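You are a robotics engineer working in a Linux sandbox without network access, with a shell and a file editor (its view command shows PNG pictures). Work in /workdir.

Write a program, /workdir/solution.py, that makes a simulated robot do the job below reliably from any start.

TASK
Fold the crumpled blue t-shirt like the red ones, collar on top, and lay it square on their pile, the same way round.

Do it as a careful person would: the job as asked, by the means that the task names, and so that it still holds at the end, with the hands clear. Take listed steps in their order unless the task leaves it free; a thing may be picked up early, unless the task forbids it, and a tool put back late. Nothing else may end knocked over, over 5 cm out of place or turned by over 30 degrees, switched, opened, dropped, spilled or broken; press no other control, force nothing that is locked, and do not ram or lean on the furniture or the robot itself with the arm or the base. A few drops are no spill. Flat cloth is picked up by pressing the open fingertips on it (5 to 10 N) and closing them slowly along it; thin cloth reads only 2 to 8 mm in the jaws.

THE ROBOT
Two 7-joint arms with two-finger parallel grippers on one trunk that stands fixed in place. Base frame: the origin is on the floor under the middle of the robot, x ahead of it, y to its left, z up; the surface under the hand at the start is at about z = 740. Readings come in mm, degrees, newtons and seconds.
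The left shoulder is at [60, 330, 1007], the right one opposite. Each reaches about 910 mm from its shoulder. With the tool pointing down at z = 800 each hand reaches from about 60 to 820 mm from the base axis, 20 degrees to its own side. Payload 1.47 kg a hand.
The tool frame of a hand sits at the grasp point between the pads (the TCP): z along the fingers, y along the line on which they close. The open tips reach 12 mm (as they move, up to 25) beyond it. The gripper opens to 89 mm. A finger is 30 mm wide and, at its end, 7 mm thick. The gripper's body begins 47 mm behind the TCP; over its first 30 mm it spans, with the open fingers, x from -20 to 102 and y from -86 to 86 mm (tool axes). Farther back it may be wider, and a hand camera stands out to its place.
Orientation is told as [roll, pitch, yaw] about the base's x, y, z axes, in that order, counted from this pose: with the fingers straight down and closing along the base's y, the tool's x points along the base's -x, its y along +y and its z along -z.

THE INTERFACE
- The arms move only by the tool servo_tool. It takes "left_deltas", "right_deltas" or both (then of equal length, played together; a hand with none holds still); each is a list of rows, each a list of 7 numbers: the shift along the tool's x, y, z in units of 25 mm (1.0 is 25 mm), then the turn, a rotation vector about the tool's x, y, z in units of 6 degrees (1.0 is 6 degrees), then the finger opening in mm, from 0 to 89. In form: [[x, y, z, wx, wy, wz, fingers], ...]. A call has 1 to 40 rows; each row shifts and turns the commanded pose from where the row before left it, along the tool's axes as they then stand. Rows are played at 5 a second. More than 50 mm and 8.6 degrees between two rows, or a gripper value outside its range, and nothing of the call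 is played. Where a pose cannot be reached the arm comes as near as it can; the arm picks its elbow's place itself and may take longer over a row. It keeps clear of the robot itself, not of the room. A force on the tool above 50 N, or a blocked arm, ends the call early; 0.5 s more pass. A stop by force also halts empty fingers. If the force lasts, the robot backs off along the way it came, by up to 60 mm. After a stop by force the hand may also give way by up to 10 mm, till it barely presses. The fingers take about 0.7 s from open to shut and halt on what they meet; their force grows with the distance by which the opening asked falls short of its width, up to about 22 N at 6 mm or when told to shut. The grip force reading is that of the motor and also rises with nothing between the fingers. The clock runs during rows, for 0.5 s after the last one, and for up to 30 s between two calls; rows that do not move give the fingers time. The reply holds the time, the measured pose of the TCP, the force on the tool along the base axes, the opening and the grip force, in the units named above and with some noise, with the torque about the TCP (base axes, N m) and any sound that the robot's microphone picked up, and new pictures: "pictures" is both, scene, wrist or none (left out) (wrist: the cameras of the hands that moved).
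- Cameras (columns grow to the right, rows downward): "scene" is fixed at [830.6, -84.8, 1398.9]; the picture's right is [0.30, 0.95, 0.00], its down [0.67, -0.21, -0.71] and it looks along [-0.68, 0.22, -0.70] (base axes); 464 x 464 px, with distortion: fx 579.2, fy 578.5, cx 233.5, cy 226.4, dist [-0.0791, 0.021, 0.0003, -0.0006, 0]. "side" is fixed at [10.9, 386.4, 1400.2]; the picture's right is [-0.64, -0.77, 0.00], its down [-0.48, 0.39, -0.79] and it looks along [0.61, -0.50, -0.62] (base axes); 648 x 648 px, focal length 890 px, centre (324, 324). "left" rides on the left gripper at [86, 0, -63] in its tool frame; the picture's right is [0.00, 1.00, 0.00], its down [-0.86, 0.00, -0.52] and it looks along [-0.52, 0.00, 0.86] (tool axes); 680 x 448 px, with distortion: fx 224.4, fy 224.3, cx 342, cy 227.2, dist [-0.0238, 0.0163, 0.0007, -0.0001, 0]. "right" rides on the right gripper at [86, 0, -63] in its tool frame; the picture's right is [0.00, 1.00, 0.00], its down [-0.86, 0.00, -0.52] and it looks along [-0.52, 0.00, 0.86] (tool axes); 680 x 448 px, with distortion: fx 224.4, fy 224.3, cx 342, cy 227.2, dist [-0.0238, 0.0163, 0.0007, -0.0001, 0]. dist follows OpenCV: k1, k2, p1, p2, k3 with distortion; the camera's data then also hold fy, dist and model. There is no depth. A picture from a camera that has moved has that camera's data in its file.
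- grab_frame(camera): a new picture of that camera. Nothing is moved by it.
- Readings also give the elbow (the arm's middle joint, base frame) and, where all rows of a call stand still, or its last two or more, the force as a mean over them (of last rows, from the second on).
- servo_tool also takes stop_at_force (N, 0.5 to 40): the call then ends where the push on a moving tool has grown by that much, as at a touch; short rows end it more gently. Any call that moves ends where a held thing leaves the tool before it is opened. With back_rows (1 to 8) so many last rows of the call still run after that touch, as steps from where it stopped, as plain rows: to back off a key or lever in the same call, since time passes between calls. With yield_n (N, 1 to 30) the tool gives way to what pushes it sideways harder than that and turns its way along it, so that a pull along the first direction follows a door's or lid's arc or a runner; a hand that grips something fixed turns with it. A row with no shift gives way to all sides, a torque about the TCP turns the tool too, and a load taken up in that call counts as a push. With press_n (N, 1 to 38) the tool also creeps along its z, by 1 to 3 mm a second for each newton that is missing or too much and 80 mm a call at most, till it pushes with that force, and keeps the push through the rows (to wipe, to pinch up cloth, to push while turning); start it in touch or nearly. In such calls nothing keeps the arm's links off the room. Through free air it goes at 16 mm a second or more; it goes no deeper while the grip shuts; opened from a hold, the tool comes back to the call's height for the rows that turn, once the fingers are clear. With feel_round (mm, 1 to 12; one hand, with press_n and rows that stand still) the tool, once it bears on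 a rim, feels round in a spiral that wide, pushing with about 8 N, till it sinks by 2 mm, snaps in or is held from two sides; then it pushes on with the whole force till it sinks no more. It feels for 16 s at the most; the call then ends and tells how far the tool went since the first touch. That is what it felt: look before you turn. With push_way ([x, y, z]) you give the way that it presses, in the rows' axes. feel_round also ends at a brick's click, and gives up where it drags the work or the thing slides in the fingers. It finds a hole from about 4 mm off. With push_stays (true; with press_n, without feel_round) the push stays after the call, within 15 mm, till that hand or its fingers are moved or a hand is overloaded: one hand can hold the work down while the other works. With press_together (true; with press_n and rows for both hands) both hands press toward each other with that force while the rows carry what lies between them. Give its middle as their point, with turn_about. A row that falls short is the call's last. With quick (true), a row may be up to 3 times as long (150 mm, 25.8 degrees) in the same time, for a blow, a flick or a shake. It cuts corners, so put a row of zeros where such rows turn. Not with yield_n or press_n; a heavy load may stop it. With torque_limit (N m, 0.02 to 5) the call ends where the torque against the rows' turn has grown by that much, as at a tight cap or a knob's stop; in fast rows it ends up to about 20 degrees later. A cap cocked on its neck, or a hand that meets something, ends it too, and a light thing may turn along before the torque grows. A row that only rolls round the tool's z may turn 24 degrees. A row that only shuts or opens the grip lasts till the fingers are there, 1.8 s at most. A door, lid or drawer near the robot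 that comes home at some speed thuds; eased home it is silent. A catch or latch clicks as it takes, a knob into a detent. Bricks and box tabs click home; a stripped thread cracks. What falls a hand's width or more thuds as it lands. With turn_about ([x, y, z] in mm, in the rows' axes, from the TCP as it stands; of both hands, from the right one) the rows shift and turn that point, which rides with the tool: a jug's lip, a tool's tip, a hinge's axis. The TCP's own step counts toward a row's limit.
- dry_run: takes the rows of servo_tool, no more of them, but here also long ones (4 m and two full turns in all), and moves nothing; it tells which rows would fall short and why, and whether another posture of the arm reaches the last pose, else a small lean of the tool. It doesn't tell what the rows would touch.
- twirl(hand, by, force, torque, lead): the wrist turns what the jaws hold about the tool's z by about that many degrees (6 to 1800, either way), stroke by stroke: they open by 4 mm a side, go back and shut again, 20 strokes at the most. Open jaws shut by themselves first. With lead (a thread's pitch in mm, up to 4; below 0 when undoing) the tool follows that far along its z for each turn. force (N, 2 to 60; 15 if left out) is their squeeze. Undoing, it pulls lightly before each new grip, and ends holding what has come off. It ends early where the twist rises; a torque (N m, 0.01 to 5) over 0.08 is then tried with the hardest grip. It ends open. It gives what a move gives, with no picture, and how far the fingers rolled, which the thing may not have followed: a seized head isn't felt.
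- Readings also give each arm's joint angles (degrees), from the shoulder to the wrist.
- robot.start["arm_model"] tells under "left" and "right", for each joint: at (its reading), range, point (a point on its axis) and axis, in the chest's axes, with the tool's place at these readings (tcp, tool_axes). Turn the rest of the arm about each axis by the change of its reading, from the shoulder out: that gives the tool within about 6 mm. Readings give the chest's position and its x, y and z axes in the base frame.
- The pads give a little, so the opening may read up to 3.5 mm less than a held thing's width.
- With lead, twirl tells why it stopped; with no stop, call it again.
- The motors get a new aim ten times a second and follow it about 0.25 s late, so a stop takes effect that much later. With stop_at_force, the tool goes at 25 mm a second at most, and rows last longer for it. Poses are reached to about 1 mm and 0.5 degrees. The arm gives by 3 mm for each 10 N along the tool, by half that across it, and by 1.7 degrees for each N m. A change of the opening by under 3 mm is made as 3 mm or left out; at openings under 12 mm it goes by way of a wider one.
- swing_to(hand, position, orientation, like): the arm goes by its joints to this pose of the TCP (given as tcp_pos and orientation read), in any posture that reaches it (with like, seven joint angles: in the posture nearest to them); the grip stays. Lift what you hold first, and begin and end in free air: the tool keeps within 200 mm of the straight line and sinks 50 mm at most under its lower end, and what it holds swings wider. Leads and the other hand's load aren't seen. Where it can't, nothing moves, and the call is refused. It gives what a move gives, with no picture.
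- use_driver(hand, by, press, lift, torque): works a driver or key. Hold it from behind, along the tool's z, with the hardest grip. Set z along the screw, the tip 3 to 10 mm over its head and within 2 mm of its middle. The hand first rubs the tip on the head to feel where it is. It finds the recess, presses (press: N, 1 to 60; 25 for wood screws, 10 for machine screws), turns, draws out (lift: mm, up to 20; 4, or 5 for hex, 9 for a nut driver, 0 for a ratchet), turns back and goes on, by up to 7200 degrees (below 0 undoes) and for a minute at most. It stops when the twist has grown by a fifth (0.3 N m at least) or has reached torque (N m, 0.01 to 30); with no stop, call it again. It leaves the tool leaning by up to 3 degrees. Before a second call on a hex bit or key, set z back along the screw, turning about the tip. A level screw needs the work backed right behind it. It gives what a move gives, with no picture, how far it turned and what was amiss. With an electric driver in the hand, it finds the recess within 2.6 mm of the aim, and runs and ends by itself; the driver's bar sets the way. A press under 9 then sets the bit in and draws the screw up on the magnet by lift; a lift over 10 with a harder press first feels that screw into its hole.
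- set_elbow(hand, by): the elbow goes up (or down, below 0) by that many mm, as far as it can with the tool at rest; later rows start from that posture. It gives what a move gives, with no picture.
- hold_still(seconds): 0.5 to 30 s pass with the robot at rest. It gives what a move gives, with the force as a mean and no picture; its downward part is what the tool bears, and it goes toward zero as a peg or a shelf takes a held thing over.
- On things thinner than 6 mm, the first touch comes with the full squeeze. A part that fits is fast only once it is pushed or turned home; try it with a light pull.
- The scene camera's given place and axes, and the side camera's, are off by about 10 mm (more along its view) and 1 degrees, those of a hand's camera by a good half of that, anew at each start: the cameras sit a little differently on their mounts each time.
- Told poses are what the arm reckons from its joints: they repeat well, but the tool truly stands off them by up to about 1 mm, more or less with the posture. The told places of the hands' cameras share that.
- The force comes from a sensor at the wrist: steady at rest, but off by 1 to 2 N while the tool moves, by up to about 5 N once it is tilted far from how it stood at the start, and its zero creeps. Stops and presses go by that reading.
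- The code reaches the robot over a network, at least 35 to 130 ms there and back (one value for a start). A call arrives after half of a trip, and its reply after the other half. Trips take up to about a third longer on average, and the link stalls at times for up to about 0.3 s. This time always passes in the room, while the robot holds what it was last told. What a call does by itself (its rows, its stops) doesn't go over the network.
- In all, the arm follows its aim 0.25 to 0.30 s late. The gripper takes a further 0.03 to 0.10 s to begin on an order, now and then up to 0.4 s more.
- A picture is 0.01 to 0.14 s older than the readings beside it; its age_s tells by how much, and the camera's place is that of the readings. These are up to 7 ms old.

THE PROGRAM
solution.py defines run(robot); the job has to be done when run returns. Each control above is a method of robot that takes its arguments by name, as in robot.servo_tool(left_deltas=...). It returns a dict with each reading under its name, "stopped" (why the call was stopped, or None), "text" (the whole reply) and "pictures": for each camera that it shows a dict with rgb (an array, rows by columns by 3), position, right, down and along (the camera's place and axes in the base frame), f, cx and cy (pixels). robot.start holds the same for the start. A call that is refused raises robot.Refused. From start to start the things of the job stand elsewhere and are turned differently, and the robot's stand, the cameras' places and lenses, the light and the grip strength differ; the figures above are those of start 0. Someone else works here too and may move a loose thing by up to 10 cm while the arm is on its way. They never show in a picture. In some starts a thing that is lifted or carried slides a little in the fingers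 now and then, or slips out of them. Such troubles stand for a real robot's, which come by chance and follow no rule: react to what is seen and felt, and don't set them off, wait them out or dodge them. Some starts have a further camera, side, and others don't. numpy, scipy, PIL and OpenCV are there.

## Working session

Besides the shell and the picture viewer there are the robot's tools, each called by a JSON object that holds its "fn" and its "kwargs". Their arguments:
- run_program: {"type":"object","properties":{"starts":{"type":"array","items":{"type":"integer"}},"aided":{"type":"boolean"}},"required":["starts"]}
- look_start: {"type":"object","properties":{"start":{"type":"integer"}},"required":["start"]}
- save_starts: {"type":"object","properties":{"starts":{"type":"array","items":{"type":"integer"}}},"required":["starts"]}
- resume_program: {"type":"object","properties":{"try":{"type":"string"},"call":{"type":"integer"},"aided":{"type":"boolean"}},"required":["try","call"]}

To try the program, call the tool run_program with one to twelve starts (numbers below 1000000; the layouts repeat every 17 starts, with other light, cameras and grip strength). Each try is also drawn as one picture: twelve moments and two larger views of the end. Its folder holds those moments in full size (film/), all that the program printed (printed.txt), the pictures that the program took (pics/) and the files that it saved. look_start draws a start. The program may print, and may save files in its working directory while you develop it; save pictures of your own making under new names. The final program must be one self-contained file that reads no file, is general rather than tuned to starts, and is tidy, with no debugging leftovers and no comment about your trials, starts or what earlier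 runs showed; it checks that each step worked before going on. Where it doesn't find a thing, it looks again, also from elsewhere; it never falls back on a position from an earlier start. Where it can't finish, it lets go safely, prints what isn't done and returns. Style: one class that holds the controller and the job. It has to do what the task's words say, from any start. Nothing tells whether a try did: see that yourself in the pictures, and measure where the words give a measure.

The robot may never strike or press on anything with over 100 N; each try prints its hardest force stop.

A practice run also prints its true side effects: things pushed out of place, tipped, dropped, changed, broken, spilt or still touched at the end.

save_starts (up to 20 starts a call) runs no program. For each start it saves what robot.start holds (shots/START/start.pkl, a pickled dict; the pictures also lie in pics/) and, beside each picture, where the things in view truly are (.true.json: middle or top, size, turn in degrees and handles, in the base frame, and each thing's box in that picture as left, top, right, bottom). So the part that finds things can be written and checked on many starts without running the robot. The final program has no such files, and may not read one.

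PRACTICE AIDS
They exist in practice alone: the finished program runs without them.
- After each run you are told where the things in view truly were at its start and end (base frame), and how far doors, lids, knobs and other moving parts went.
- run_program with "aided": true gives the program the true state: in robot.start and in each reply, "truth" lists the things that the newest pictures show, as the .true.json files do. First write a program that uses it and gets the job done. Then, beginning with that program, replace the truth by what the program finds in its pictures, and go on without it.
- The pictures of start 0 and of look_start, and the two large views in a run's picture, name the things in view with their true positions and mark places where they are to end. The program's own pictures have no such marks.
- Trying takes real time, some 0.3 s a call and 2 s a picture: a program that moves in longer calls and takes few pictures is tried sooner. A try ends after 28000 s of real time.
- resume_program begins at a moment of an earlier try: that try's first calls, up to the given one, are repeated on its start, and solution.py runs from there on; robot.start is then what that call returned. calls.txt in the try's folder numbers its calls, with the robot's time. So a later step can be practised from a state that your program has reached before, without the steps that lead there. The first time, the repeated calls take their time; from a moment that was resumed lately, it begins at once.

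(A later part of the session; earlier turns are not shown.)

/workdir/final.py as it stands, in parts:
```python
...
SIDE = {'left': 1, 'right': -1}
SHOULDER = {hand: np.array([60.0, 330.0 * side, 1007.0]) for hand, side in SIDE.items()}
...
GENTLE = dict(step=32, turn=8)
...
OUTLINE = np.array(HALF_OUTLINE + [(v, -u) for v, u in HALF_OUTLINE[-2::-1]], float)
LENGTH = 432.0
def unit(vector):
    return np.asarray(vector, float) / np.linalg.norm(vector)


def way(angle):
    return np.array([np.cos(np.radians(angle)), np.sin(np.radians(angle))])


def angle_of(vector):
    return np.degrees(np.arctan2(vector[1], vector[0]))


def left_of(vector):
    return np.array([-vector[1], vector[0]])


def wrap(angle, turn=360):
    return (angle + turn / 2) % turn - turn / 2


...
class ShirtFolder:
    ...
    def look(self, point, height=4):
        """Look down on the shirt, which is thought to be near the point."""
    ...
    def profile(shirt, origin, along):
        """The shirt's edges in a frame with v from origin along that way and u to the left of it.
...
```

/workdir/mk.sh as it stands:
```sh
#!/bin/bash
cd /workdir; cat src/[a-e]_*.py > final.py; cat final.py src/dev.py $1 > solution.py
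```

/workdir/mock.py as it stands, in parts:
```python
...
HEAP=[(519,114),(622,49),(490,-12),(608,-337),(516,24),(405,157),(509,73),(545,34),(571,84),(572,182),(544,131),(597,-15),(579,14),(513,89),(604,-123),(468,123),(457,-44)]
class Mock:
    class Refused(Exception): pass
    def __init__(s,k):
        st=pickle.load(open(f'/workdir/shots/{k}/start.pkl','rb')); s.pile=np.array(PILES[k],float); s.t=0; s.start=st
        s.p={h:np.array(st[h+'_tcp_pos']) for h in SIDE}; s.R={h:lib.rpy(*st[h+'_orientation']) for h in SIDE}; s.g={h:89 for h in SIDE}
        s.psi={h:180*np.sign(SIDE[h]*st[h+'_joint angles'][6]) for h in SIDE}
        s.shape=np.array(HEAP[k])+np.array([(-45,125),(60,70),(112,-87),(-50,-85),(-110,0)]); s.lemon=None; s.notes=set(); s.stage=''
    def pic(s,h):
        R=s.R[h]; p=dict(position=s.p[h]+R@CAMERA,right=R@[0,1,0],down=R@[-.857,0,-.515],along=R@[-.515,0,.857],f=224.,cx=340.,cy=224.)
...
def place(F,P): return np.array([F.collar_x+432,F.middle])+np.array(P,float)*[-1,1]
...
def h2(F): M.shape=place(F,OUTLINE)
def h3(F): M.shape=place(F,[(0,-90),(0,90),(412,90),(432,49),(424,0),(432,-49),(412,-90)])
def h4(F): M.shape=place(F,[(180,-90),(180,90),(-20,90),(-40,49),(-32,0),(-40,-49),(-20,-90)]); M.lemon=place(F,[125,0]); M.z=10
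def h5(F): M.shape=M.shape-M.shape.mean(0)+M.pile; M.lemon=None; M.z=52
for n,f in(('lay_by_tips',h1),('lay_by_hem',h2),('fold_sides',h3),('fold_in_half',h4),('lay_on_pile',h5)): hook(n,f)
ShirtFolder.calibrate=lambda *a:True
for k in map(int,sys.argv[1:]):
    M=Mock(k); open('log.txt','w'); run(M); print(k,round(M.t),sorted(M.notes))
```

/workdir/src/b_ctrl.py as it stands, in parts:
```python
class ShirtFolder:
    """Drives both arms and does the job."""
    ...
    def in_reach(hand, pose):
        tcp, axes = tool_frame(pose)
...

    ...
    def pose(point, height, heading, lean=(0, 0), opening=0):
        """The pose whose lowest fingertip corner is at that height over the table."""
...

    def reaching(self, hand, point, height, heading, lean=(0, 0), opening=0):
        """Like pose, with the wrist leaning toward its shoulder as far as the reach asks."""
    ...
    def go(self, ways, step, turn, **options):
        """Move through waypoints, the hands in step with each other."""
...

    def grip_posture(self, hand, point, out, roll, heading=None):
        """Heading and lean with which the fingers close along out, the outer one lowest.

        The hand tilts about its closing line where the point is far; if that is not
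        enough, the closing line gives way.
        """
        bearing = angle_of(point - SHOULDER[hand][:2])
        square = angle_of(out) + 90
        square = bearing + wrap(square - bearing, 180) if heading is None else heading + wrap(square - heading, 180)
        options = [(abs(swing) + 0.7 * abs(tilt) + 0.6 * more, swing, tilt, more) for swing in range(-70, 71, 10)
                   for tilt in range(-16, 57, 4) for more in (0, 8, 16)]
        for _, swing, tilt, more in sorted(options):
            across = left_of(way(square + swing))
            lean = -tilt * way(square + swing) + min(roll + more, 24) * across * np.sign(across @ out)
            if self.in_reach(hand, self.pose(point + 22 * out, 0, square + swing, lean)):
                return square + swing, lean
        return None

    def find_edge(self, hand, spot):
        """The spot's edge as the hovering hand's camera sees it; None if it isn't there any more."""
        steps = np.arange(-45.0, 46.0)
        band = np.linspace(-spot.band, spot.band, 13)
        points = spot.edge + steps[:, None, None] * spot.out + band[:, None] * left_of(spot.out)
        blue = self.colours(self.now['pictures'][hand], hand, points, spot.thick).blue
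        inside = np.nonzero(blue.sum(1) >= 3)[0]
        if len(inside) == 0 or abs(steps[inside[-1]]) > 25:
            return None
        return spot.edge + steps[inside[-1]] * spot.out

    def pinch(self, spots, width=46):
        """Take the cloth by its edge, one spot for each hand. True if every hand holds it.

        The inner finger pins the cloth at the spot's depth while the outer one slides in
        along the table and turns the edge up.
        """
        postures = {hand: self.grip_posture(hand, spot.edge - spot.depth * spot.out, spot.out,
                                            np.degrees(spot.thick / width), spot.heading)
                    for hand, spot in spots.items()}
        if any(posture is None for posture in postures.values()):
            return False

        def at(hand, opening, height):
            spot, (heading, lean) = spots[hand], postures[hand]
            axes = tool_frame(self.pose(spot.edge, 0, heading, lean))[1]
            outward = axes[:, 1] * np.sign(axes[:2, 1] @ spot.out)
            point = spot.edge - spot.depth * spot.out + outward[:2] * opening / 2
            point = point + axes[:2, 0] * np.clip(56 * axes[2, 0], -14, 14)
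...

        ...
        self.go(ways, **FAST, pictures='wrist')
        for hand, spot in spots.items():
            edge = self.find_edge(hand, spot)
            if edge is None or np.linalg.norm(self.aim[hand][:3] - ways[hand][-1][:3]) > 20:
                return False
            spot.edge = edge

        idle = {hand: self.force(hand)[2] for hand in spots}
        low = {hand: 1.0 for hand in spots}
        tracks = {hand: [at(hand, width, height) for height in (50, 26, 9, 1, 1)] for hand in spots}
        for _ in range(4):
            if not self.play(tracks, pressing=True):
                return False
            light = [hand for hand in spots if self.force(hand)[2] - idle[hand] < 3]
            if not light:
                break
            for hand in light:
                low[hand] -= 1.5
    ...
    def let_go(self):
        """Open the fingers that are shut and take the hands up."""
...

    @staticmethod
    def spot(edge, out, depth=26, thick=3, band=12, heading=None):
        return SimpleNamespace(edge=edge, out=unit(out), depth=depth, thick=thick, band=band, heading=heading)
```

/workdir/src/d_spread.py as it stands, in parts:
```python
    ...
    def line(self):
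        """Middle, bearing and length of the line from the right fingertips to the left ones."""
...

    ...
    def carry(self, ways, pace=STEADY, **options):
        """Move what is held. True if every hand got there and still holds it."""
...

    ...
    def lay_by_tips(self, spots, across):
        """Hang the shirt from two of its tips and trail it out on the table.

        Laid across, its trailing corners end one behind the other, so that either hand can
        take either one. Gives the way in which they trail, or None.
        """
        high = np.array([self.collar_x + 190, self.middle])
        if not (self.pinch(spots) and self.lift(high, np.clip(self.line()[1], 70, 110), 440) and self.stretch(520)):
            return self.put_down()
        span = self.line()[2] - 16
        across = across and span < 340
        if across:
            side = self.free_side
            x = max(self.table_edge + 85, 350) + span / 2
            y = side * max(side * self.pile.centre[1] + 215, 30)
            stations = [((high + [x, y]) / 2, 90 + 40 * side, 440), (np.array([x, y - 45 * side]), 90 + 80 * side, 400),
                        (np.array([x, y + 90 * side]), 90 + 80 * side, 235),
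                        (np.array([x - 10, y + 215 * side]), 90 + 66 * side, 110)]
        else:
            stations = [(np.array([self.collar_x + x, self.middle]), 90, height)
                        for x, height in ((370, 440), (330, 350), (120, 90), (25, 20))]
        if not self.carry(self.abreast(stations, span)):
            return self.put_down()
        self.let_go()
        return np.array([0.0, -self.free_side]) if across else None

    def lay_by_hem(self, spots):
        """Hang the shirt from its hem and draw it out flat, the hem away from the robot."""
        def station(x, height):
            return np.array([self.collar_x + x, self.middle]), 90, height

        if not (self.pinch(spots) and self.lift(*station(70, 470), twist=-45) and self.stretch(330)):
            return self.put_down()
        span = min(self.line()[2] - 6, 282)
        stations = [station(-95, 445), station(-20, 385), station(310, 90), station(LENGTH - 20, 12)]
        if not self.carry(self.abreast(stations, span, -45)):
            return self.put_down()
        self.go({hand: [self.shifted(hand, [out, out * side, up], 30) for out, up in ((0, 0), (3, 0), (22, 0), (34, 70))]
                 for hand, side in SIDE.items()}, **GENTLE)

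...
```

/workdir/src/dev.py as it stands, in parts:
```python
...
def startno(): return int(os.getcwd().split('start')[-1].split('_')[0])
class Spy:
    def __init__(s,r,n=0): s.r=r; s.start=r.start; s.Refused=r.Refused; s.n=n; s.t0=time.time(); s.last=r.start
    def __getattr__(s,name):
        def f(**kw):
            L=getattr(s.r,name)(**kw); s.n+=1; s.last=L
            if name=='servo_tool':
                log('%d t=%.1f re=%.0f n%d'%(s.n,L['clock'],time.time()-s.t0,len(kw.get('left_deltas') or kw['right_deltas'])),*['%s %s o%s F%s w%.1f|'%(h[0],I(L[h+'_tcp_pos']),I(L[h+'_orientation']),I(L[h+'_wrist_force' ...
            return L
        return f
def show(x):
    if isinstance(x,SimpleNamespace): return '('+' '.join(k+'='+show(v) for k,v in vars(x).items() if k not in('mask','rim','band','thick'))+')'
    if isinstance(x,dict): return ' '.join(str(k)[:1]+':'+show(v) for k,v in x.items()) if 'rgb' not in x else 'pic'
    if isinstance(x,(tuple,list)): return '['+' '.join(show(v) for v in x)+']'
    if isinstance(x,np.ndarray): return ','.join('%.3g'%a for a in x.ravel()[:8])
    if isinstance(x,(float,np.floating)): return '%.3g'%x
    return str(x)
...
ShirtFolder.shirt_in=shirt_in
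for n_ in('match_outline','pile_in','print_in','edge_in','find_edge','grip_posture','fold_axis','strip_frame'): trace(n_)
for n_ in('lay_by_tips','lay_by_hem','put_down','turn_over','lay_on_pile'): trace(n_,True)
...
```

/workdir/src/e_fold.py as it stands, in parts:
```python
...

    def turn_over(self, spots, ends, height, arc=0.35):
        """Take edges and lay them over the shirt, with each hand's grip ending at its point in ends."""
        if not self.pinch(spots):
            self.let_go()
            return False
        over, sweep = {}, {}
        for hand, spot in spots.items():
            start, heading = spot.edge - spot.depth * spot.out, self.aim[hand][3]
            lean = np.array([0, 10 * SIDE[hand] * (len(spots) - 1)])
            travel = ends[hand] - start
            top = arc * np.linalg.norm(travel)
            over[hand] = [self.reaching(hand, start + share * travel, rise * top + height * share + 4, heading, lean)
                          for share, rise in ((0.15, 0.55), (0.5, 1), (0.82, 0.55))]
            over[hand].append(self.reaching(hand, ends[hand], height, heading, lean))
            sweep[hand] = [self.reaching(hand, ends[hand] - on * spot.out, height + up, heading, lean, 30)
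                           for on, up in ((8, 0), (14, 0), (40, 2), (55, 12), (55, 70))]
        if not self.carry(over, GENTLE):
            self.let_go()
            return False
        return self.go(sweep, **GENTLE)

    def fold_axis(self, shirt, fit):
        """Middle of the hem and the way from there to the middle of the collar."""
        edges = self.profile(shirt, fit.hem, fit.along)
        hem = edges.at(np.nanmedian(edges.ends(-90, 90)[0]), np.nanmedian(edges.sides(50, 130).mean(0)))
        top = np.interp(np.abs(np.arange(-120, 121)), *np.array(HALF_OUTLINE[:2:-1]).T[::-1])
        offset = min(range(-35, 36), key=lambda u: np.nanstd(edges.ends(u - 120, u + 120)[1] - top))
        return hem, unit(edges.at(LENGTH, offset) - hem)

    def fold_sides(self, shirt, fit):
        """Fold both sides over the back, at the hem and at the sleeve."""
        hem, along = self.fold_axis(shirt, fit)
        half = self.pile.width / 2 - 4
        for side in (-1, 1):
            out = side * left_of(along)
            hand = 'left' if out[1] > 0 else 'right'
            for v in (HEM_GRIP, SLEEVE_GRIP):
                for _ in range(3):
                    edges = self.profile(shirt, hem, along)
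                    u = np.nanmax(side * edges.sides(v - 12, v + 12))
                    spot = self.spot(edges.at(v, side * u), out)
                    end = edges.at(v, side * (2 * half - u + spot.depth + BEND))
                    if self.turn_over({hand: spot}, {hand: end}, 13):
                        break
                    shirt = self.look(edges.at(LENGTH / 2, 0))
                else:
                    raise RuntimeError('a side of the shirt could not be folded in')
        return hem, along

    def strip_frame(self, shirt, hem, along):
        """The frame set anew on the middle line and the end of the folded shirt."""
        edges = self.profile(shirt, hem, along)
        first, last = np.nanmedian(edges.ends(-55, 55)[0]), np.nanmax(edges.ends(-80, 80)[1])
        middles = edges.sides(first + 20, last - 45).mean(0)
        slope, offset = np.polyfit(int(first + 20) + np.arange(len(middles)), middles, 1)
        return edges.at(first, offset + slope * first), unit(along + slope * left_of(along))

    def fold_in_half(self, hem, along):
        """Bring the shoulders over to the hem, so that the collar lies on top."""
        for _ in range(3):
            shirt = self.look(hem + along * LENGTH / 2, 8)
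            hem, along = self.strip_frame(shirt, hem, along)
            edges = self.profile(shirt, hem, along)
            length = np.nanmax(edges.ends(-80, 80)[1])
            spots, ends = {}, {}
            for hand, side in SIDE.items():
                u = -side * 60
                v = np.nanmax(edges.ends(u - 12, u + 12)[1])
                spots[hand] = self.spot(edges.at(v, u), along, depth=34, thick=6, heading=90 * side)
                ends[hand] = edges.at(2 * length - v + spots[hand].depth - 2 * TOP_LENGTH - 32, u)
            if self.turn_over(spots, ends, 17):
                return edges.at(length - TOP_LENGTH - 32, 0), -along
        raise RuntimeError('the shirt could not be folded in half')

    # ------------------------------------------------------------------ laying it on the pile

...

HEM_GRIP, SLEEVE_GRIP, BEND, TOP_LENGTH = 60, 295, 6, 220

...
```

View /workdir/v/m.png

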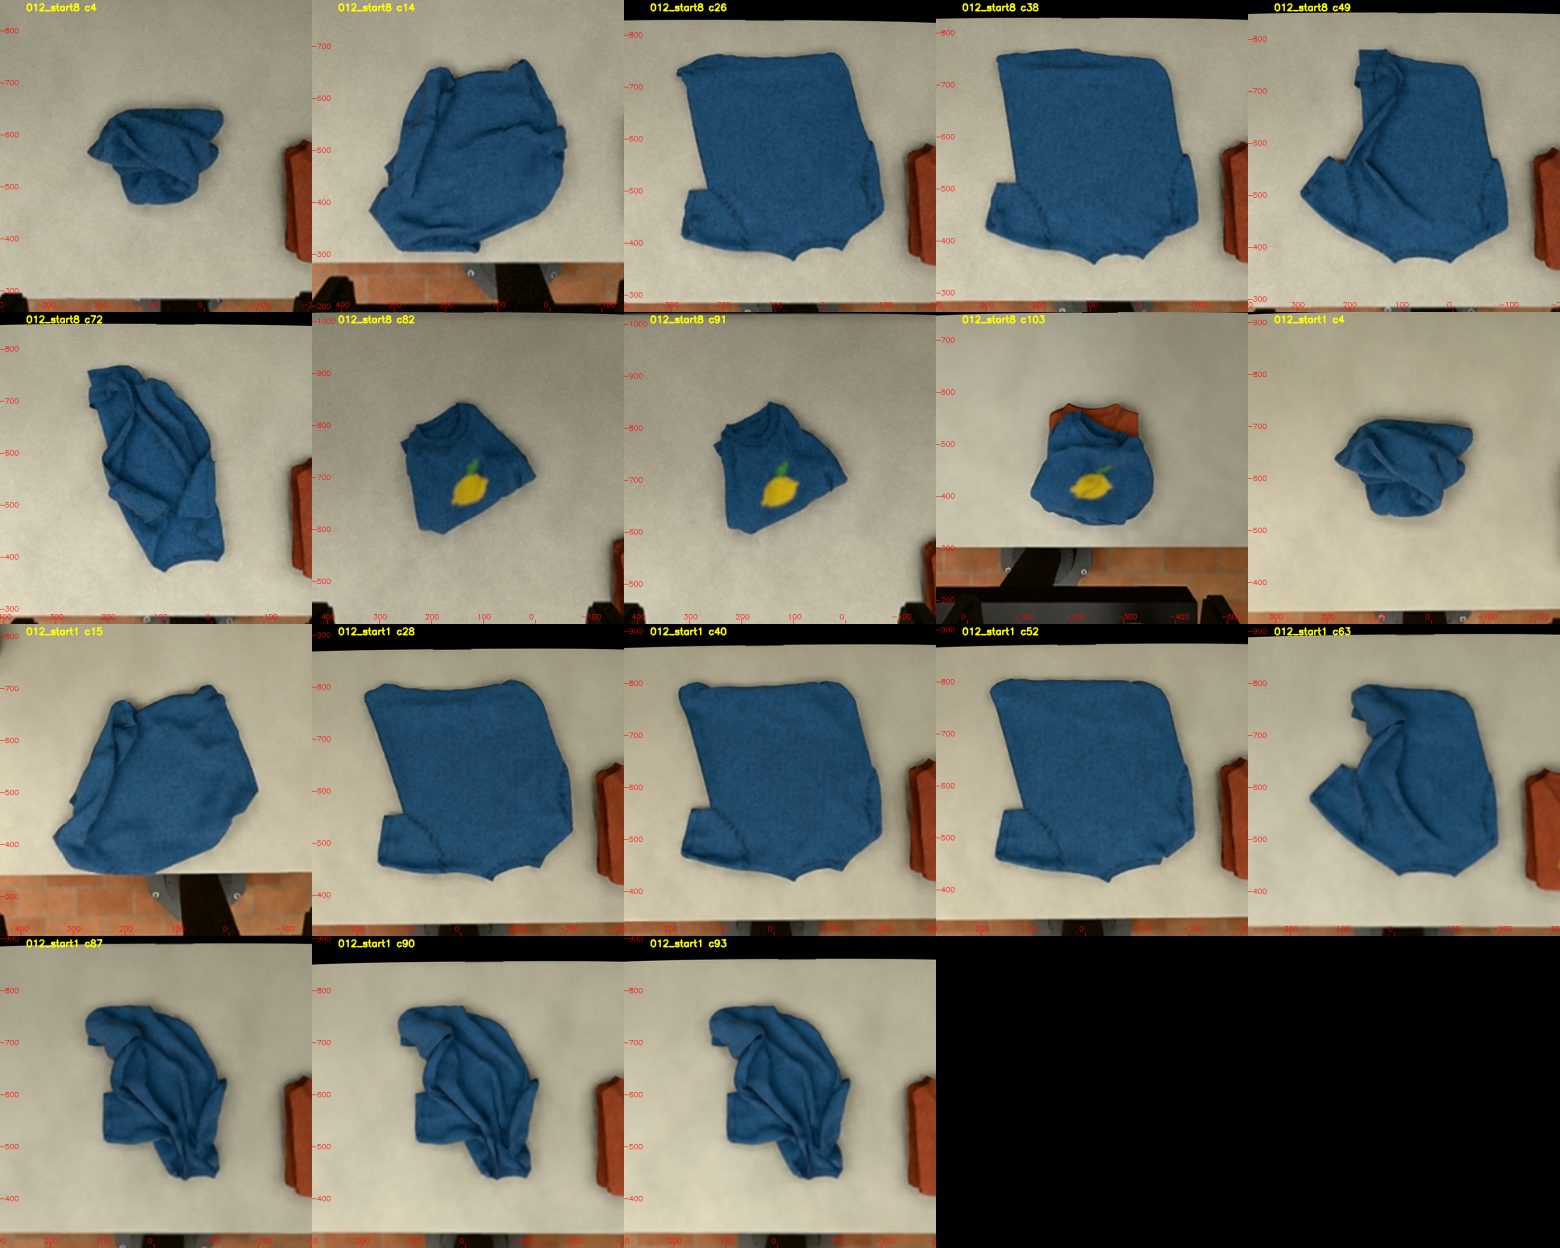

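View /workdir/runs/012_start16/film.png

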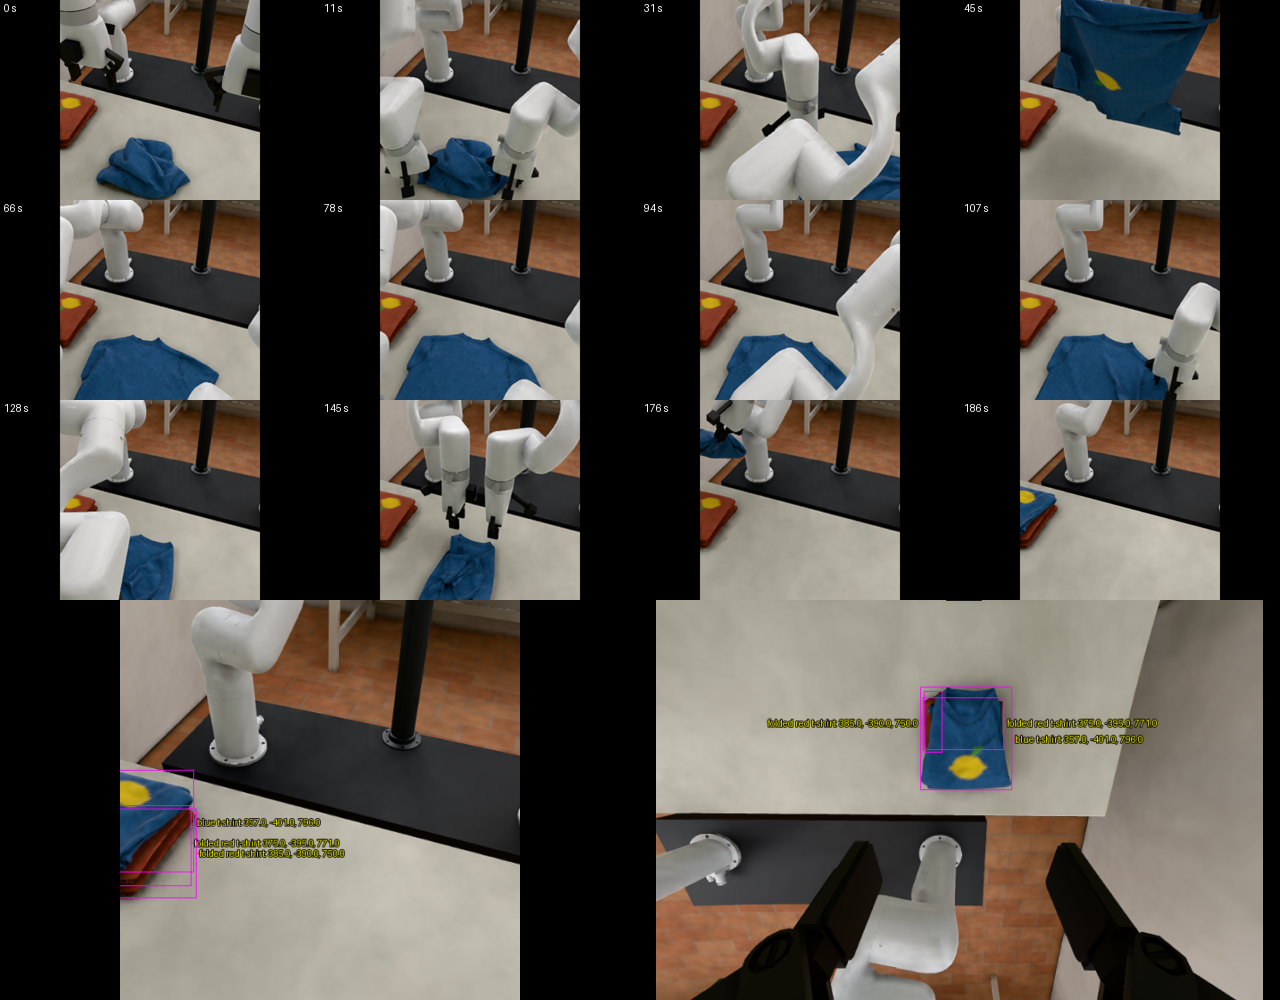

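```bash
cd /workdir && sed -n '74,81p' runs/012_start8/calls.txt | cut -c1-500; grep -n "^7[3-9] t=\|^8[0-9] t=" runs/012_start8/log.txt | cut -c1-250; echo; grep -v "grip_posture" runs/012_start1/log.txt | sed -n '8,110p' | cut -c1-170
```

```text
74 146.6 s servo_tool
75 147.4 s servo_tool
76 148.2 s servo_tool
77 149.1 s servo_tool
78 150.4 s servo_tool
79 154.8 s servo_tool
80 156.7 s servo_tool
81 161.0 s servo_tool
121:73 t=144.9 re=965 n7 l 377,105,842 o7,-0,-73 F0,-0,0 w46.5| r 403,-14,843 o-8,0,106 F0,0,-0 w45.5| 
124:74 t=146.6 re=969 n5 l 375,105,768 o7,-0,-73 F0,-0,0 w46.5| r 397,-14,768 o-8,0,106 F-0,0,-0 w45.8| 
125:75 t=147.4 re=972 n1 l 376,105,768 o7,-0,-73 F0,-0,0 w46.5| r 397,-14,766 o-8,0,106 F0,0,-0 w45.8| 
126:76 t=148.2 re=975 n1 l 376,105,767 o7,0,-73 F-0,1,4 w46.5| r 398,-14,766 o-8,0,106 F0,-0,2 w45.8| 
127:77 t=149.1 re=978 n1 l 376,105,767 o7,0,-73 F-0,1,3 w46.5| r 398,-14,766 o-7,0,106 F-1,-1,4 w45.8| 
128:78 t=150.4 re=986 n5 l 391,107,768 o8,0,-74 F0,-1,4 w2.8| r 409,-9,768 o-7,0,107 F0,0,2 w3.1| stopped in row 4 (right hand): the force on the tool passed its limit at 50 N (the reading
129:79 t=154.8 re=1013 n18 l 769,226,782 o-1,-10,-74 F0,-0,-0 w2.8| r 799,99,774 o-47,-18,115 F-1,0,-1 w2.8| 
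130:80 t=156.7 re=1027 n8 l 805,238,785 o6,-14,-74 F0,-0,-0 w29.7| r 822,103,783 o-66,-19,119 F-1,2,12 w28.7|  !!right hand out of reach, approached as far as the arm can: row 5 (row 5: the arm is stretched; short by 18.0 mm and 0.0 degrees)
132:81 t=161.0 re=1035 n7 l 651,146,1185 o-0,16,180 F0,-0,0 w88.5| r 396,-246,1010 o0,0,-180 F0,-0,-1 w88.5| 
138:83 t=164.4 re=1041 n7 l 730,254,845 o18,0,-158 F-0,0,-0 w51.4| r 803,70,848 o-20,35,-165 F-0,-0,-1 w51.4| 
141:84 t=166.9 re=1051 n5 l 729,256,774 o18,0,-158 F-0,0,-0 w51.4| r 812,46,776 o-20,35,-165 F0,-0,-1 w51.4| 
142:85 t=167.7 re=1055 n1 l 729,256,771 o18,0,-158 F-0,-0,0 w51.4| r 812,46,775 o-20,35,-165 F0,-0,-1 w51.4| 
143:86 t=168.7 re=1060 n1 l 729,256,771 o18,0,-158 F-0,-0,1 w51.4| r 812,46,774 o-20,36,-165 F-0,-0,1 w51.4| 
144:87 t=169.5 re=1065 n1 l 728,256,771 o18,0,-158 F-1,0,3 w51.4| r 813,46,774 o-20,36,-165 F-1,-0,2 w51.4| 
145:88 t=171.1 re=1077 n5 l 740,235,770 o18,0,-158 F-2,2,12 w4.5| r 802,67,768 o-20,36,-165 F2,-2,4 w0.0| 
146:89 t=172.7 re=1088 n4 l 737,234,831 o18,-0,-158 F-0,-0,-0 w39.2| r 800,68,834 o-21,38,-166 F0,-0,-1 w39.9| 

   TRUTH [[637, 37, 741], [624, 102, 741], [616, 143, 745], [660, -43, 741], [660, 157, 741]] 0.24 813.0
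  = match_outline (overlap=0.237 hem=412,47.4 along=1,0)
>> lay_by_tips [l:(edge=639,182 out=0.0565,0.998 depth=26 heading=None) r:(edge=688,-77.8 out=0.429,-0.903 depth=26 heading=None) True] 
5 t=7.9 re=12 n6 l 641,186,843 o3,-0,177 F1,1,1 w45.6| r 689,-77,845 o-4,-0,-155 F0,-0,2 w45.9| 
  = find_edge 639,188
  = find_edge 685,-71.5
6 t=10.3 re=24 n5 l 639,181,765 o4,0,177 F-0,1,4 w45.9| r 684,-69,766 o-4,0,-155 F0,-0,3 w45.9| 
7 t=11.2 re=31 n1 l 638,180,765 o4,0,177 F-0,0,4 w45.9| r 684,-69,765 o-4,0,-154 F-1,-0,4 w45.9| 
8 t=11.9 re=37 n1 l 638,180,765 o4,0,177 F-0,0,5 w45.9| r 684,-69,765 o-4,0,-154 F-1,-1,7 w45.9| 
9 t=13.6 re=52 n5 l 639,159,767 o4,0,177 F-0,3,10 w5.4| r 677,-50,768 o-4,0,-155 F0,-3,11 w4.4| 
10 t=17.3 re=84 n12 l 528,118,1202 o0,0,156 F-0,0,-0 w2.7| r 558,-66,1202 o-0,8,-152 F-0,0,-0 w4.1| 
11 t=20.1 re=109 n34 l 520,160,1202 o0,0,156 F-0,-1,-0 w2.7| r 565,-107,1202 o-0,8,-152 F-0,2,-0 w4.1| stopped in row 11 (left hand): the force on the tool changed by as 
12 t=24.1 re=135 n16 l 410,298,875 o0,-0,174 F0,-0,-0 w2.7| r 638,188,878 o-0,20,-138 F-1,0,0 w4.1| 
13 t=26.3 re=145 n4 l 411,299,945 o0,-0,174 F0,0,0 w40.1| r 636,188,949 o0,22,-138 F-0,1,0 w40.1| 
14 t=29.1 re=147 n7 l 520,126,1188 o-0,14,-180 F-0,0,-0 w88.4| r 402,-340,1024 o0,0,-180 F0,0,-0 w88.7| 
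  = shirt 15 (centre=512,135 face_up=False whole=True) area 96072.0
   TRUTH [[697, 37, 742], [481, 27, 741], [421, 188, 741], [656, 203, 741], [436, 308, 742]] 0.65 779.0
  = match_outline (overlap=0.67 hem=317,216 along=0.903,-0.429)
>> lay_by_hem [l:(edge=692,18.3 out=0.707,-0.707 depth=28 heading=-136) r:(edge=405,21.3 out=-0.707,-0.707 depth=28 heading=-45.6)] 
16 t=32.7 re=153 n9 l 694,25,842 o4,-8,45 F-0,0,0 w45.6| r 408,24,842 o-4,-0,135 F-0,0,0 w46.2| 
  = find_edge 686,24.6
  = find_edge 404,20.6
17 t=35.1 re=161 n5 l 687,30,769 o4,-8,45 F0,0,0 w45.6| r 407,23,767 o-4,0,135 F0,-0,2 w46.2| 
18 t=35.9 re=166 n1 l 687,30,767 o4,-8,45 F-0,0,1 w45.6| r 407,22,766 o-4,0,135 F1,-0,4 w46.2| 
19 t=36.7 re=170 n1 l 687,30,767 o4,-8,45 F0,0,1 w45.9| r 407,22,766 o-4,0,135 F1,0,4 w46.2| 
20 t=37.5 re=174 n1 l 687,30,766 o4,-8,45 F-1,1,3 w45.6| r 407,22,766 o-4,0,135 F1,0,4 w46.2| 
21 t=39.1 re=184 n5 l 672,45,768 o4,-8,45 F-0,-0,6 w3.1| r 423,39,769 o-4,0,135 F-2,-2,10 w4.8| 
22 t=43.2 re=211 n16 l 427,139,1235 o-0,0,135 F0,-0,-0 w3.1| r 425,-80,1234 o0,0,-135 F0,0,-0 w3.1| 
23 t=45.9 re=227 n12 l 426,180,1235 o-0,0,135 F-0,-1,-0 w3.1| r 425,-121,1234 o0,0,-135 F-0,1,0 w3.1| stopped in row 11 (right hand): the force on the tool changed by as 
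24 t=47.1 re=234 n3 l 426,184,1236 o-0,0,135 F-0,-2,-0 w3.1| r 425,-125,1234 o0,0,-135 F0,2,-0 w3.1| stopped in row 3 (left hand): the force on the tool changed by as muc
25 t=52.7 re=265 n21 l 765,172,778 o-2,3,135 F-0,0,-0 w3.1| r 766,-110,780 o4,7,-134 F-0,0,0 w3.1| 
26 t=55.7 re=275 n6 l 796,207,846 o-7,10,134 F-0,0,-0 w29.9| r 797,-146,850 o7,12,-134 F0,0,0 w30.3| 
27 t=58.4 re=277 n6 l 521,29,1187 o-0,14,180 F-0,0,-0 w88.7| r 401,-341,1026 o0,0,-180 F0,0,-0 w88.7| 
  = shirt 28 (centre=623,-18.7 face_up=False whole=True) area 119080.0
   TRUTH [[772, 183, 742], [740, -64, 741], [583, -117, 741], [449, 158, 750], [440, -98, 742]] 0.79 765.0
  = match_outline (overlap=0.808 hem=846,38.9 along=-0.954,-0.299)
>> lay_by_hem [l:(edge=784,184 out=0.463,0.886 depth=28 heading=-40.9) r:(edge=806,-122 out=0.886,-0.463 depth=28 heading=49.1)] 
29 t=61.1 re=284 n7 l 789,183,847 o3,8,153 F1,0,2 w45.9| r 806,-122,848 o-4,28,-119 F-0,-0,2 w46.2| 
  = find_edge 783,182
  = find_edge 793,-115
30 t=63.5 re=294 n5 l 783,175,767 o4,8,153 F0,0,0 w45.9| r 789,-111,771 o-4,28,-119 F-1,1,4 w46.2| 
31 t=64.3 re=299 n1 l 783,175,766 o4,8,153 F0,0,1 w45.9| r 790,-111,770 o-5,28,-119 F-2,0,6 w46.2| 
32 t=65.1 re=304 n1 l 783,175,766 o4,8,153 F-0,0,3 w45.9| r 790,-111,770 o-5,28,-119 F-1,0,6 w46.2| 
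33 t=65.9 re=309 n1 l 784,175,766 o4,8,153 F-2,1,5 w45.9| r 790,-111,770 o-5,28,-119 F-1,1,6 w46.2| 
34 t=67.5 re=321 n5 l 775,156,768 o4,8,153 F0,2,8 w4.8| r 771,-101,772 o-4,28,-118 F0,-0,8 w3.7| 
35 t=72.2 re=348 n16 l 426,137,1235 o0,-0,135 F-0,0,-0 w2.7| r 427,-77,1234 o-0,-0,-135 F0,0,-0 w3.7| 
36 t=74.3 re=418 n12 l 425,163,1235 o0,-0,135 F0,-1,-0 w2.7| r 426,-102,1234 o-0,-0,-135 F-0,1,-0 w3.7| stopped in row 7 (left hand): the force on the tool changed by as 
37 t=79.9 re=534 n21 l 768,158,781 o-3,5,135 F-0,-0,0 w3.1| r 766,-101,778 o4,7,-135 F-0,1,0 w3.7| 
38 t=82.4 re=568 n6 l 799,193,851 o-7,10,134 F-0,0,-0 w29.9| r 797,-136,848 o7,12,-134 F-0,0,0 w29.6| 
39 t=85.1 re=572 n6 l 521,32,1186 o0,14,180 F-0,-0,-0 w88.7| r 400,-341,1024 o0,0,-180 F0,0,0 w88.7| 
  = shirt 40 (centre=618,-13.3 face_up=False whole=True) area 119680.0
   TRUTH [[776, 174, 742], [729, -80, 743], [564, -116, 741], [460, 176, 754], [430, -79, 742]] 0.8 765.0
  = match_outline (overlap=0.812 hem=845,30.9 along=-0.972,-0.235)
>> lay_by_hem [l:(edge=787,181 out=0.521,0.853 depth=28 heading=-43.1) r:(edge=797,-129 out=0.853,-0.521 depth=28 heading=46.9)] 
41 t=89.0 re=582 n7 l 789,173,844 o4,12,149 F-1,-0,-0 w45.6| r 796,-125,846 o-4,24,-122 F-1,1,1 w45.9| 
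  = find_edge 783,174
  = find_edge 784,-121
42 t=90.6 re=595 n5 l 786,167,770 o4,12,149 F-0,-0,-0 w45.6| r 783,-116,771 o-4,24,-122 F-1,1,1 w45.9| 
43 t=91.4 re=611 n1 l 786,167,768 o4,12,149 F-0,0,0 w45.6| r 783,-117,770 o-4,24,-122 F-1,1,2 w45.9| 
44 t=92.2 re=629 n1 l 786,167,767 o4,12,149 F-1,0,1 w45.6| r 783,-117,769 o-4,24,-122 F-1,1,3 w45.9| 
45 t=93.0 re=648 n1 l 786,167,767 o4,12,149 F-1,0,3 w45.6| r 783,-116,769 o-4,24,-122 F-1,0,5 w46.2| 
46 t=94.6 re=682 n5 l 776,149,770 o4,12,149 F1,1,6 w3.1| r 765,-106,771 o-4,24,-122 F0,-0,8 w4.1| 
47 t=99.2 re=776 n16 l 427,135,1235 o0,-0,135 F-0,0,-0 w3.1| r 426,-77,1234 o0,-0,-135 F-0,0,-0 w4.1| 
48 t=101.4 re=814 n12 l 426,164,1234 o0,-0,135 F-0,-1,-1 w3.1| r 426,-107,1235 o0,0,-135 F0,1,-0 w4.1| stopped in row 8 (left hand): the force on the tool changed by as m
49 t=106.9 re=859 n21 l 766,164,781 o-3,5,135 F-0,-1,-0 w3.1| r 765,-103,779 o4,7,-135 F-0,1,0 w4.1| 
50 t=110.0 re=870 n6 l 798,199,850 o-7,10,134 F-0,0,-0 w29.9| r 797,-138,848 o7,12,-135 F-0,0,0 w29.9| 
51 t=113.3 re=873 n6 l 519,31,1187 o0,14,-180 F-0,0,-0 w88.7| r 401,-339,1025 o0,0,-180 F0,0,-0 w88.7| 
  = shirt 52 (centre=618,-13.6 face_up=False whole=True) area 122404.0
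   TRUTH [[771, 171, 744], [722, -86, 742], [561, -117, 741], [451, 171, 752], [428, -85, 742]] 0.82 760.0
  = match_outline (overlap=0.836 hem=840,31 along=-0.97,-0.244)
  = fold_axis [802,24.4 -0.957,-0.29]
>> turn_over [l:(edge=699,157 out=-0.29,0.957 depth=26 heading=None) l:732,48.1 13] 
53 t=115.6 re=878 n6 l 700,157,844 o4,0,-163 F0,0,2 w45.6| 
  = find_edge 698,158
54 t=117.2 re=882 n5 l 698,157,765 o4,0,-163 F-0,0,0 w45.6| 
55 t=118.0 re=886 n1 l 698,157,764 o4,0,-163 F-1,0,2 w45.6| 
56 t=118.8 re=890 n1 l 698,157,764 o4,0,-163 F-2,0,4 w45.9| 
57 t=119.6 re=895 n1 l 698,157,764 o3,0,-163 F-3,1,7 w45.9| 
58 t=121.2 re=906 n5 l 707,135,765 o4,0,-163 F-0,2,9 w2.4| 
59 t=122.8 re=915 n5 l 729,48,778 o4,5,-163 F-0,0,0 w2.4| 
60 t=124.8 re=925 n6 l 742,-1,848 o10,10,-162 F-1,0,0 w29.6| 
>> turn_over [l:(edge=450,166 out=-0.29,0.957 depth=26 heading=None) l:530,-97.6 13] 
61 t=126.7 re=933 n6 l 451,165,841 o4,0,-163 F-0,-0,0 w45.6| 
  = find_edge None
62 t=129.1 re=936 n5 l 401,397,1024 o0,-0,-180 F-1,0,0 w88.7| r 539,-38,1188 o0,14,-180 F0,1,0 w88.7| 
  = shirt 63 (centre=608,-40.3 face_up=False whole=True) area 91760.0
   TRUTH [[703, 35, 754], [722, -85, 742], [562, -116, 741], [574, 159, 751], [438, -64, 742]] 0.63 810.0
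>> turn_over [l:(edge=479,71.7 out=-0.29,0.957 depth=26 heading=None) l:502,-2.9 13] 
64 t=132.0 re=941 n6 l 478,71,841 o4,0,-163 F-0,-0,0 w45.9| r 399,-340,1025 o0,-0,-180 F0,0,0 w88.7| 
  = find_edge 481,64.1
65 t=134.4 re=947 n5 l 481,64,766 o4,-0,-163 F-1,0,0 w45.9| 
66 t=135.2 re=951 n1 l 481,64,765 o4,0,-163 F-0,-0,0 w45.9| 
67 t=136.0 re=954 n1 l 481,64,764 o4,0,-163 F-1,0,2 w45.9| 
68 t=136.8 re=957 n1 l 481,63,764 o4,0,-163 F-2,1,5 w46.2| 
69 t=138.4 re=967 n5 l 490,41,766 o4,0,-163 F-1,1,8 w2.7| 
70 t=139.8 re=973 n4 l 502,-2,778 o0,0,-163 F-0,0,0 w2.7| 
71 t=141.6 re=981 n6 l 517,-54,847 o0,-0,-163 F0,0,-1 w29.9| 
>> turn_over [r:(edge=785,-126 out=0.29,-0.957 depth=26 heading=None) r:762,-51.4 13] 
72 t=145.4 re=988 n7 l 400,400,1024 o-0,0,-180 F-1,-0,-0 w88.4| r 791,-124,846 o-4,12,-164 F-0,0,-0 w46.2| 
  = find_edge 784,-124
73 t=147.8 re=994 n5 r 790,-122,769 o-4,12,-164 F-0,0,0 w46.2| 
74 t=148.8 re=998 n1 r 790,-122,768 o-4,12,-164 F-1,0,1 w46.2| 
75 t=149.6 re=1001 n1 r 790,-122,767 o-4,12,-164 F-1,0,3 w46.2| 
```

```bash
cd /workdir && python3 - <<'E'
p='src/b_ctrl.py'; s=open(p).read()
old=s[s.index("    def grip_posture("):s.index("    def find_edge(")]
new='''    def grip_posture(self, hand, spot, roll):
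        """Heading, tilt and lean with which the fingers close across the spot's edge, the outer one lowest.

        The hand tilts about its closing line where the spot is far; if that is not
        enough, the closing line gives way.
        """
        near = angle_of(spot.edge - SHOULDER[hand][:2]) if spot.heading is None else spot.heading
        square = near + wrap(angle_of(spot.out) + 90 - near, 180)
        options = [(abs(swing - spot.swing) + 0.7 * (tilt - spot.tilt) + 0.6 * more, swing, tilt, more)
                   for swing in range(-70, 71, 10) for tilt in range(spot.tilt, 57, 4) for more in (0, 8, 16)]
        for _, swing, tilt, more in sorted(options):
            across = left_of(way(square + swing))
            lean = -tilt * way(square + swing) + min(roll + more, 24) * across * np.sign(across @ spot.out)
            if self.in_reach(hand, self.pose(spot.edge + (22 - spot.depth) * spot.out, 0, square + swing, lean)):
                return square + swing, lean
        return None

'''
s=s.replace(old,new)
s=s.replace('''        postures = {hand: self.grip_posture(hand, spot.edge - spot.depth * spot.out, spot.out,
                                            np.degrees(spot.thick / width), spot.heading)
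                    for hand, spot in spots.items()}
''','''        postures = {hand: self.grip_posture(hand, spot, np.degrees(spot.thick / width)) for hand, spot in spots.items()}
''')
s=s.replace('''Heading, tilt and lean with''','''Heading and lean with''')
s=s.replace('''    def spot(edge, out, depth=26, thick=3, band=12, heading=None):
        return SimpleNamespace(edge=edge, out=unit(out), depth=depth, thick=thick, band=band, heading=heading)
''','''    def spot(edge, out, depth=26, thick=3, heading=None, swing=0, tilt=0):
        """A place to grip: a point of the edge, the way out from the cloth, and the posture wished for."""
        return SimpleNamespace(edge=edge, out=unit(out), depth=depth, thick=thick, heading=heading, swing=swing, tilt=tilt)
''')
s=s.replace("band = np.linspace(-spot.band, spot.band, 13)","band = np.linspace(-12, 12, 13)")
s=s.replace("def pinch(self, spots, width=46):","def pinch(self, spots, width=48):")
s=s.replace("heights in (50","heights in (50")
s=s.replace("for height in (50, 26, 9, 1, 1)]","for height in (50, 26, 9, 0, 0)]").replace("low = {hand: 1.0 for hand in spots}","low = {hand: 0.0 for hand in spots}")
open(p,'w').write(s)

p='src/d_spread.py'; s=open(p).read()
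s=s.replace("np.clip(self.line()[1], 70, 110), 440)","np.clip(self.line()[1], 70, 110), 480)")
old=s[s.index("            stations = [((high + [x, y])"):s.index("        else:\n            stations = [(np.array([self.collar_x + x")]
new='''            stations = [((high + [x, y - 60 * side]) / 2, 90 + 40 * side, 490)]
            stations += [(np.array([x, y + on * side]), 90 + turn * side, height)
                         for on, turn, height in ((-60, 80, 490), (40, 80, 420), (160, 78, 280), (280, 66, 140))]
'''
s=s.replace(old,new)
s=s.replace("stations = [station(-95, 445), station(-20, 385), station(310, 90), station(LENGTH - 20, 12)]","stations = [station(-115, 455), station(-40, 390), station(290, 90), station(LENGTH - 38, 12)]")
open(p,'w').write(s)

p='src/e_fold.py'; s=open(p).read()
old=s[s.index("    def turn_over("):s.index("    def fold_axis(")]
new='''    def turn_over(self, spots, ends, height, draw=0):
        """Take edges and lay them over the shirt, with each hand's grip ending at its point in ends.

        With draw, the whole shirt is first dragged outward by that much.
        """
        if not self.pinch(spots):
            self.let_go()
            return False
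        over, sweep = {}, {}
        for hand, spot in spots.items():
            start, heading = spot.edge + (draw - spot.depth) * spot.out, self.aim[hand][3]
            lean = way(heading) * (self.aim[hand][4:6] @ way(heading))
            end = ends[hand] + draw * spot.out
            top = 0.35 * np.linalg.norm(end - start)
            over[hand] = [self.reaching(hand, start - back * spot.out, 16, heading, lean) for back in (draw, 0) if draw]
            over[hand] += [self.reaching(hand, start + share * (end - start), rise * top + height * share + 4, heading, lean)
                           for share, rise in ((0.15, 0.55), (0.5, 1), (0.82, 0.55))]
            over[hand].append(self.reaching(hand, end, height, heading, lean))
            sweep[hand] = [self.reaching(hand, end - on * spot.out, height + up, heading, lean, 30)
                           for on, up in ((8, 0), (14, 0), (40, 2), (55, 12), (55, 70))]
        if not self.carry(over, GENTLE):
            self.let_go()
            return False
        return self.go(sweep, **GENTLE)

'''
s=s.replace(old,new)
s=s.replace("hem = edges.at(np.nanmedian(edges.ends(-90, 90)[0]), np.nanmedian(edges.sides(50, 130).mean(0)))","waist = edges.at(140, np.nanmedian(edges.sides(100, 180).mean(0)))")
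s=s.replace("        return hem, unit(edges.at(LENGTH, offset) - hem)\n","""        along = unit(edges.at(LENGTH, offset) - waist)
        return waist + along * np.nanmedian(self.profile(shirt, waist - 140 * along, along).ends(-90, 90)[0] - 140), along
""")
old=s[s.index("    def fold_sides("):s.index("    def strip_frame(")]
new='''    def fold_sides(self, shirt, fit):
        """Fold both sides over the back: the hand on that side takes the sleeve, the other one the hem."""
        hem, along = self.fold_axis(shirt, fit)
        half = self.pile.width / 2 - 2
        for near, far in (('right', 'left'), ('left', 'right'))[::self.free_side]:
            side = -SIDE[near]
            for _ in range(3):
                edges = self.profile(shirt, hem, along)
                spots, ends = {}, {}
                sleeve = 270 + np.nanargmax(ndimage.uniform_filter1d(np.nanmax(side * edges.sides(270, 335), 0), 30))
                for hand, v, posture in ((far, HEM_GRIP, dict(swing=-30 * SIDE[far])), (near, sleeve, dict(tilt=16))):
                    u = np.nanmax(side * edges.sides(v - 12, v + 12))
                    spots[hand] = self.spot(edges.at(v, side * u), side * left_of(along), **posture)
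                    ends[hand] = edges.at(v, side * (2 * half - u + spots[hand].depth + BEND))
                done = self.turn_over(spots, ends, 13)
                shirt = self.look(edges.at(LENGTH / 2, 0), 6)
                if done:
                    break
            else:
                raise RuntimeError('a side of the shirt could not be folded in')
        return shirt, hem, along

'''
s=s.replace(old,new)
old=s[s.index("    def fold_in_half("):s.index("    # ------------------------------------------------------------------ laying it")]
new='''    def fold_in_half(self, shirt, hem, along):
        """Bring the shoulders over to the hem, so that the collar lies on top."""
        for _ in range(3):
            hem, along = self.strip_frame(shirt, hem, along)
            edges = self.profile(shirt, hem, along)
            length = np.nanmax(edges.ends(-80, 80)[1])
            spots, ends = {}, {}
            for hand, side in SIDE.items():
                u = -side * 65
                v = np.nanmax(edges.ends(u - 12, u + 12)[1])
                spots[hand] = self.spot(edges.at(v, u), along, depth=34, thick=6, heading=90 * side, tilt=-10)
                ends[hand] = edges.at(2 * length - v + spots[hand].depth - 2 * TOP_LENGTH - 32, u)
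            draw = max(0, hem[0] - 650)
            if self.turn_over(spots, ends, 17, draw):
                return edges.at(length + draw - TOP_LENGTH - 32, 0), -along
            shirt = self.look(hem + along * LENGTH / 2, 8)
        raise RuntimeError('the shirt could not be folded in half')

'''
s=s.replace(old,new)
s=s.replace("HEM_GRIP, SLEEVE_GRIP, BEND, TOP_LENGTH = 60, 295, 6, 220","HEM_GRIP, BEND, TOP_LENGTH = 45, 8, 220")
open(p,'w').write(s)

p='mock.py'; s=open(p).read()
s=s.replace("            s.t+=.2\n","""            s.t+=.2
            c=clear(s); s.cl[s.stage]=min(s.cl.get(s.stage,999),round(c))
""")
s=s.replace("s.notes=set();","s.notes=set(); s.cl={};")
s=s.replace("class Mock:","""def body(s,h):
    p,R=s.p[h],s.R[h]; z=R[:,2]; w=p-247*z; d=SHOULDER[h]-w; j=w+76*unit(d-(d@z)*z); L=min(np.linalg.norm(j-SHOULDER[h]),648); e=unit(j-SHOULDER[h])
    a=(298**2-351**2+L*L)/(2*L); el=SHOULDER[h]+a*e+np.sqrt(max(298**2-a*a,0))*unit([0,0,1]-e[2]*e)
    seg=lambda a,b,r,n=12:np.c_[np.linspace(a,b,n),np.full(n,r)]
    g=20+s.g[h]/2
    return np.vstack([seg(p-100*z,w,45),seg(w,j,48,4),seg(j,el,48,20),seg(el,SHOULDER[h],60),seg(p+R@[0,-g,-62],p+R@[0,g,-62],22,6),seg(p+R@[0,0,-66],p+R@[85,0,-66],24,6),seg(p,p-60*z,15,3)])
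def clear(s):
    a,b=body(s,'left'),body(s,'right'); return (np.linalg.norm(a[:,None,:3]-b[None,:,:3],axis=-1)-a[:,None,3]-b[None,:,3]).min()
class Mock:""")
s=s.replace("print(k,round(M.t),sorted(M.notes))","print(k,round(M.t),sorted(M.notes),{k:v for k,v in M.cl.items() if v<70})")
s=s.replace("def h3(F): M.shape=place(F,[(0,-90),(0,90),(412,90),(432,49),(424,0),(432,-49),(412,-90)])","""def h3(F):
    M.k=getattr(M,'k',0)+1
    if M.k==1: M.shape=place(F,np.c_[OUTLINE[:,0],np.maximum(OUTLINE[:,1],-90)])
    if M.k==2: M.shape=place(F,[(0,-90),(0,90),(412,90),(432,49),(424,0),(432,-49),(412,-90)])
_to=ShirtFolder.turn_over
def to(F,*a,**k):
    r=_to(F,*a,**k)
    if r: h3(F)
    return r
ShirtFolder.turn_over=to""")
s=s.replace("('fold_sides',h3)","('fold_sides',lambda F:0)")
s=s.replace("M.lemon=place(F,[125,0]); M.z=10","M.lemon=place(F,[125,0]); M.z=10; d=[F.collar_x+432-650,0]; M.shape-=d; M.lemon-=d")
open(p,'w').write(s)

p='src/dev.py'; s=open(p).read()
s=s.replace("(L['stopped'] or '')[:90]","(L['stopped'] or '')[:40 if 'as was asked' in (L['stopped'] or '') else 400]")
s=s.replace("            L=getattr(s.r,name)(**kw); s.n+=1; s.last=L\n","""            if s.film and name=='servo_tool' and 'pictures' not in kw and not kw.get('quick') and len(kw.get('left_deltas') or kw['right_deltas'])>5: kw['pictures']='wrist'
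            L=getattr(s.r,name)(**kw); s.n+=1; s.last=L
""")
s=s.replace("class Spy:\n","class Spy:\n    film=True\n")
s=s.replace("not in('mask','rim','band','thick')","not in('mask','rim','thick','swing','tilt','depth','heading')")
s=s.replace("'find_edge','grip_posture',","'find_edge',")
open(p,'w').write(s)
E
./mk.sh && python3 mock.py 0 1 2 5 7 8 9 11 14 16 2>&1 | cut -c1-700
```

```text
0 95 ['fold_in_half:right twist-150', 'fold_in_half:right twist-160'] {'lay_by_tips': 59, 'lay_by_hem': 51, 'fold_sides': 0, 'fold_in_half': 64}
1 96 ['fold_in_half:right twist-150'] {'lay_by_tips': 52, 'lay_by_hem': 38, 'fold_sides': -1, 'fold_in_half': 64}
2 95 ['fold_in_half:right twist-150'] {'lay_by_tips': 54, 'lay_by_hem': 51, 'fold_sides': 15, 'fold_in_half': 64}
5 94 ['fold_in_half:right twist-150', 'fold_in_half:right twist-160', 'fold_sides:right lean>50'] {'lay_by_tips': 58, 'lay_by_hem': 53, 'fold_sides': -14, 'fold_in_half': 64}
7 96 ['fold_in_half:left twist140', 'fold_in_half:right twist-150'] {'lay_by_tips': 59, 'lay_by_hem': 50, 'fold_sides': 19, 'fold_in_half': 64}
8 95 ['fold_in_half:right twist-150', 'fold_in_half:right twist-160', 'fold_sides:right lean>50'] {'lay_by_tips': 58, 'lay_by_hem': 49, 'fold_sides': -20, 'fold_in_half': 64}
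Not done: a side of the shirt could not be folded in
9 57 [] {'lay_by_tips': 53, 'lay_by_hem': 27, 'fold_sides': -58}
11 96 ['fold_in_half:left twist140', 'fold_in_half:right twist-150', 'fold_sides:left lean>50', 'fold_sides:right lean>50', 'lay_by_hem:left far640'] {'lay_by_tips': 42, 'lay_by_hem': 62, 'fold_sides': -26, 'fold_in_half': 64}
14 97 ['after lay_on_pile:left lean>50', 'fold_in_half:left twist140', 'fold_in_half:right twist-150', 'lay_on_pile:left lean>50'] {'lay_by_tips': 52, 'lay_by_hem': 38, 'fold_sides': 8, 'fold_in_half': 64}
16 95 ['fold_in_half:left twist140', 'fold_in_half:right twist-150'] {'lay_by_tips': 50, 'lay_by_hem': 52, 'fold_sides': 22, 'fold_in_half': 64, 'lay_on_pile': 52}
```

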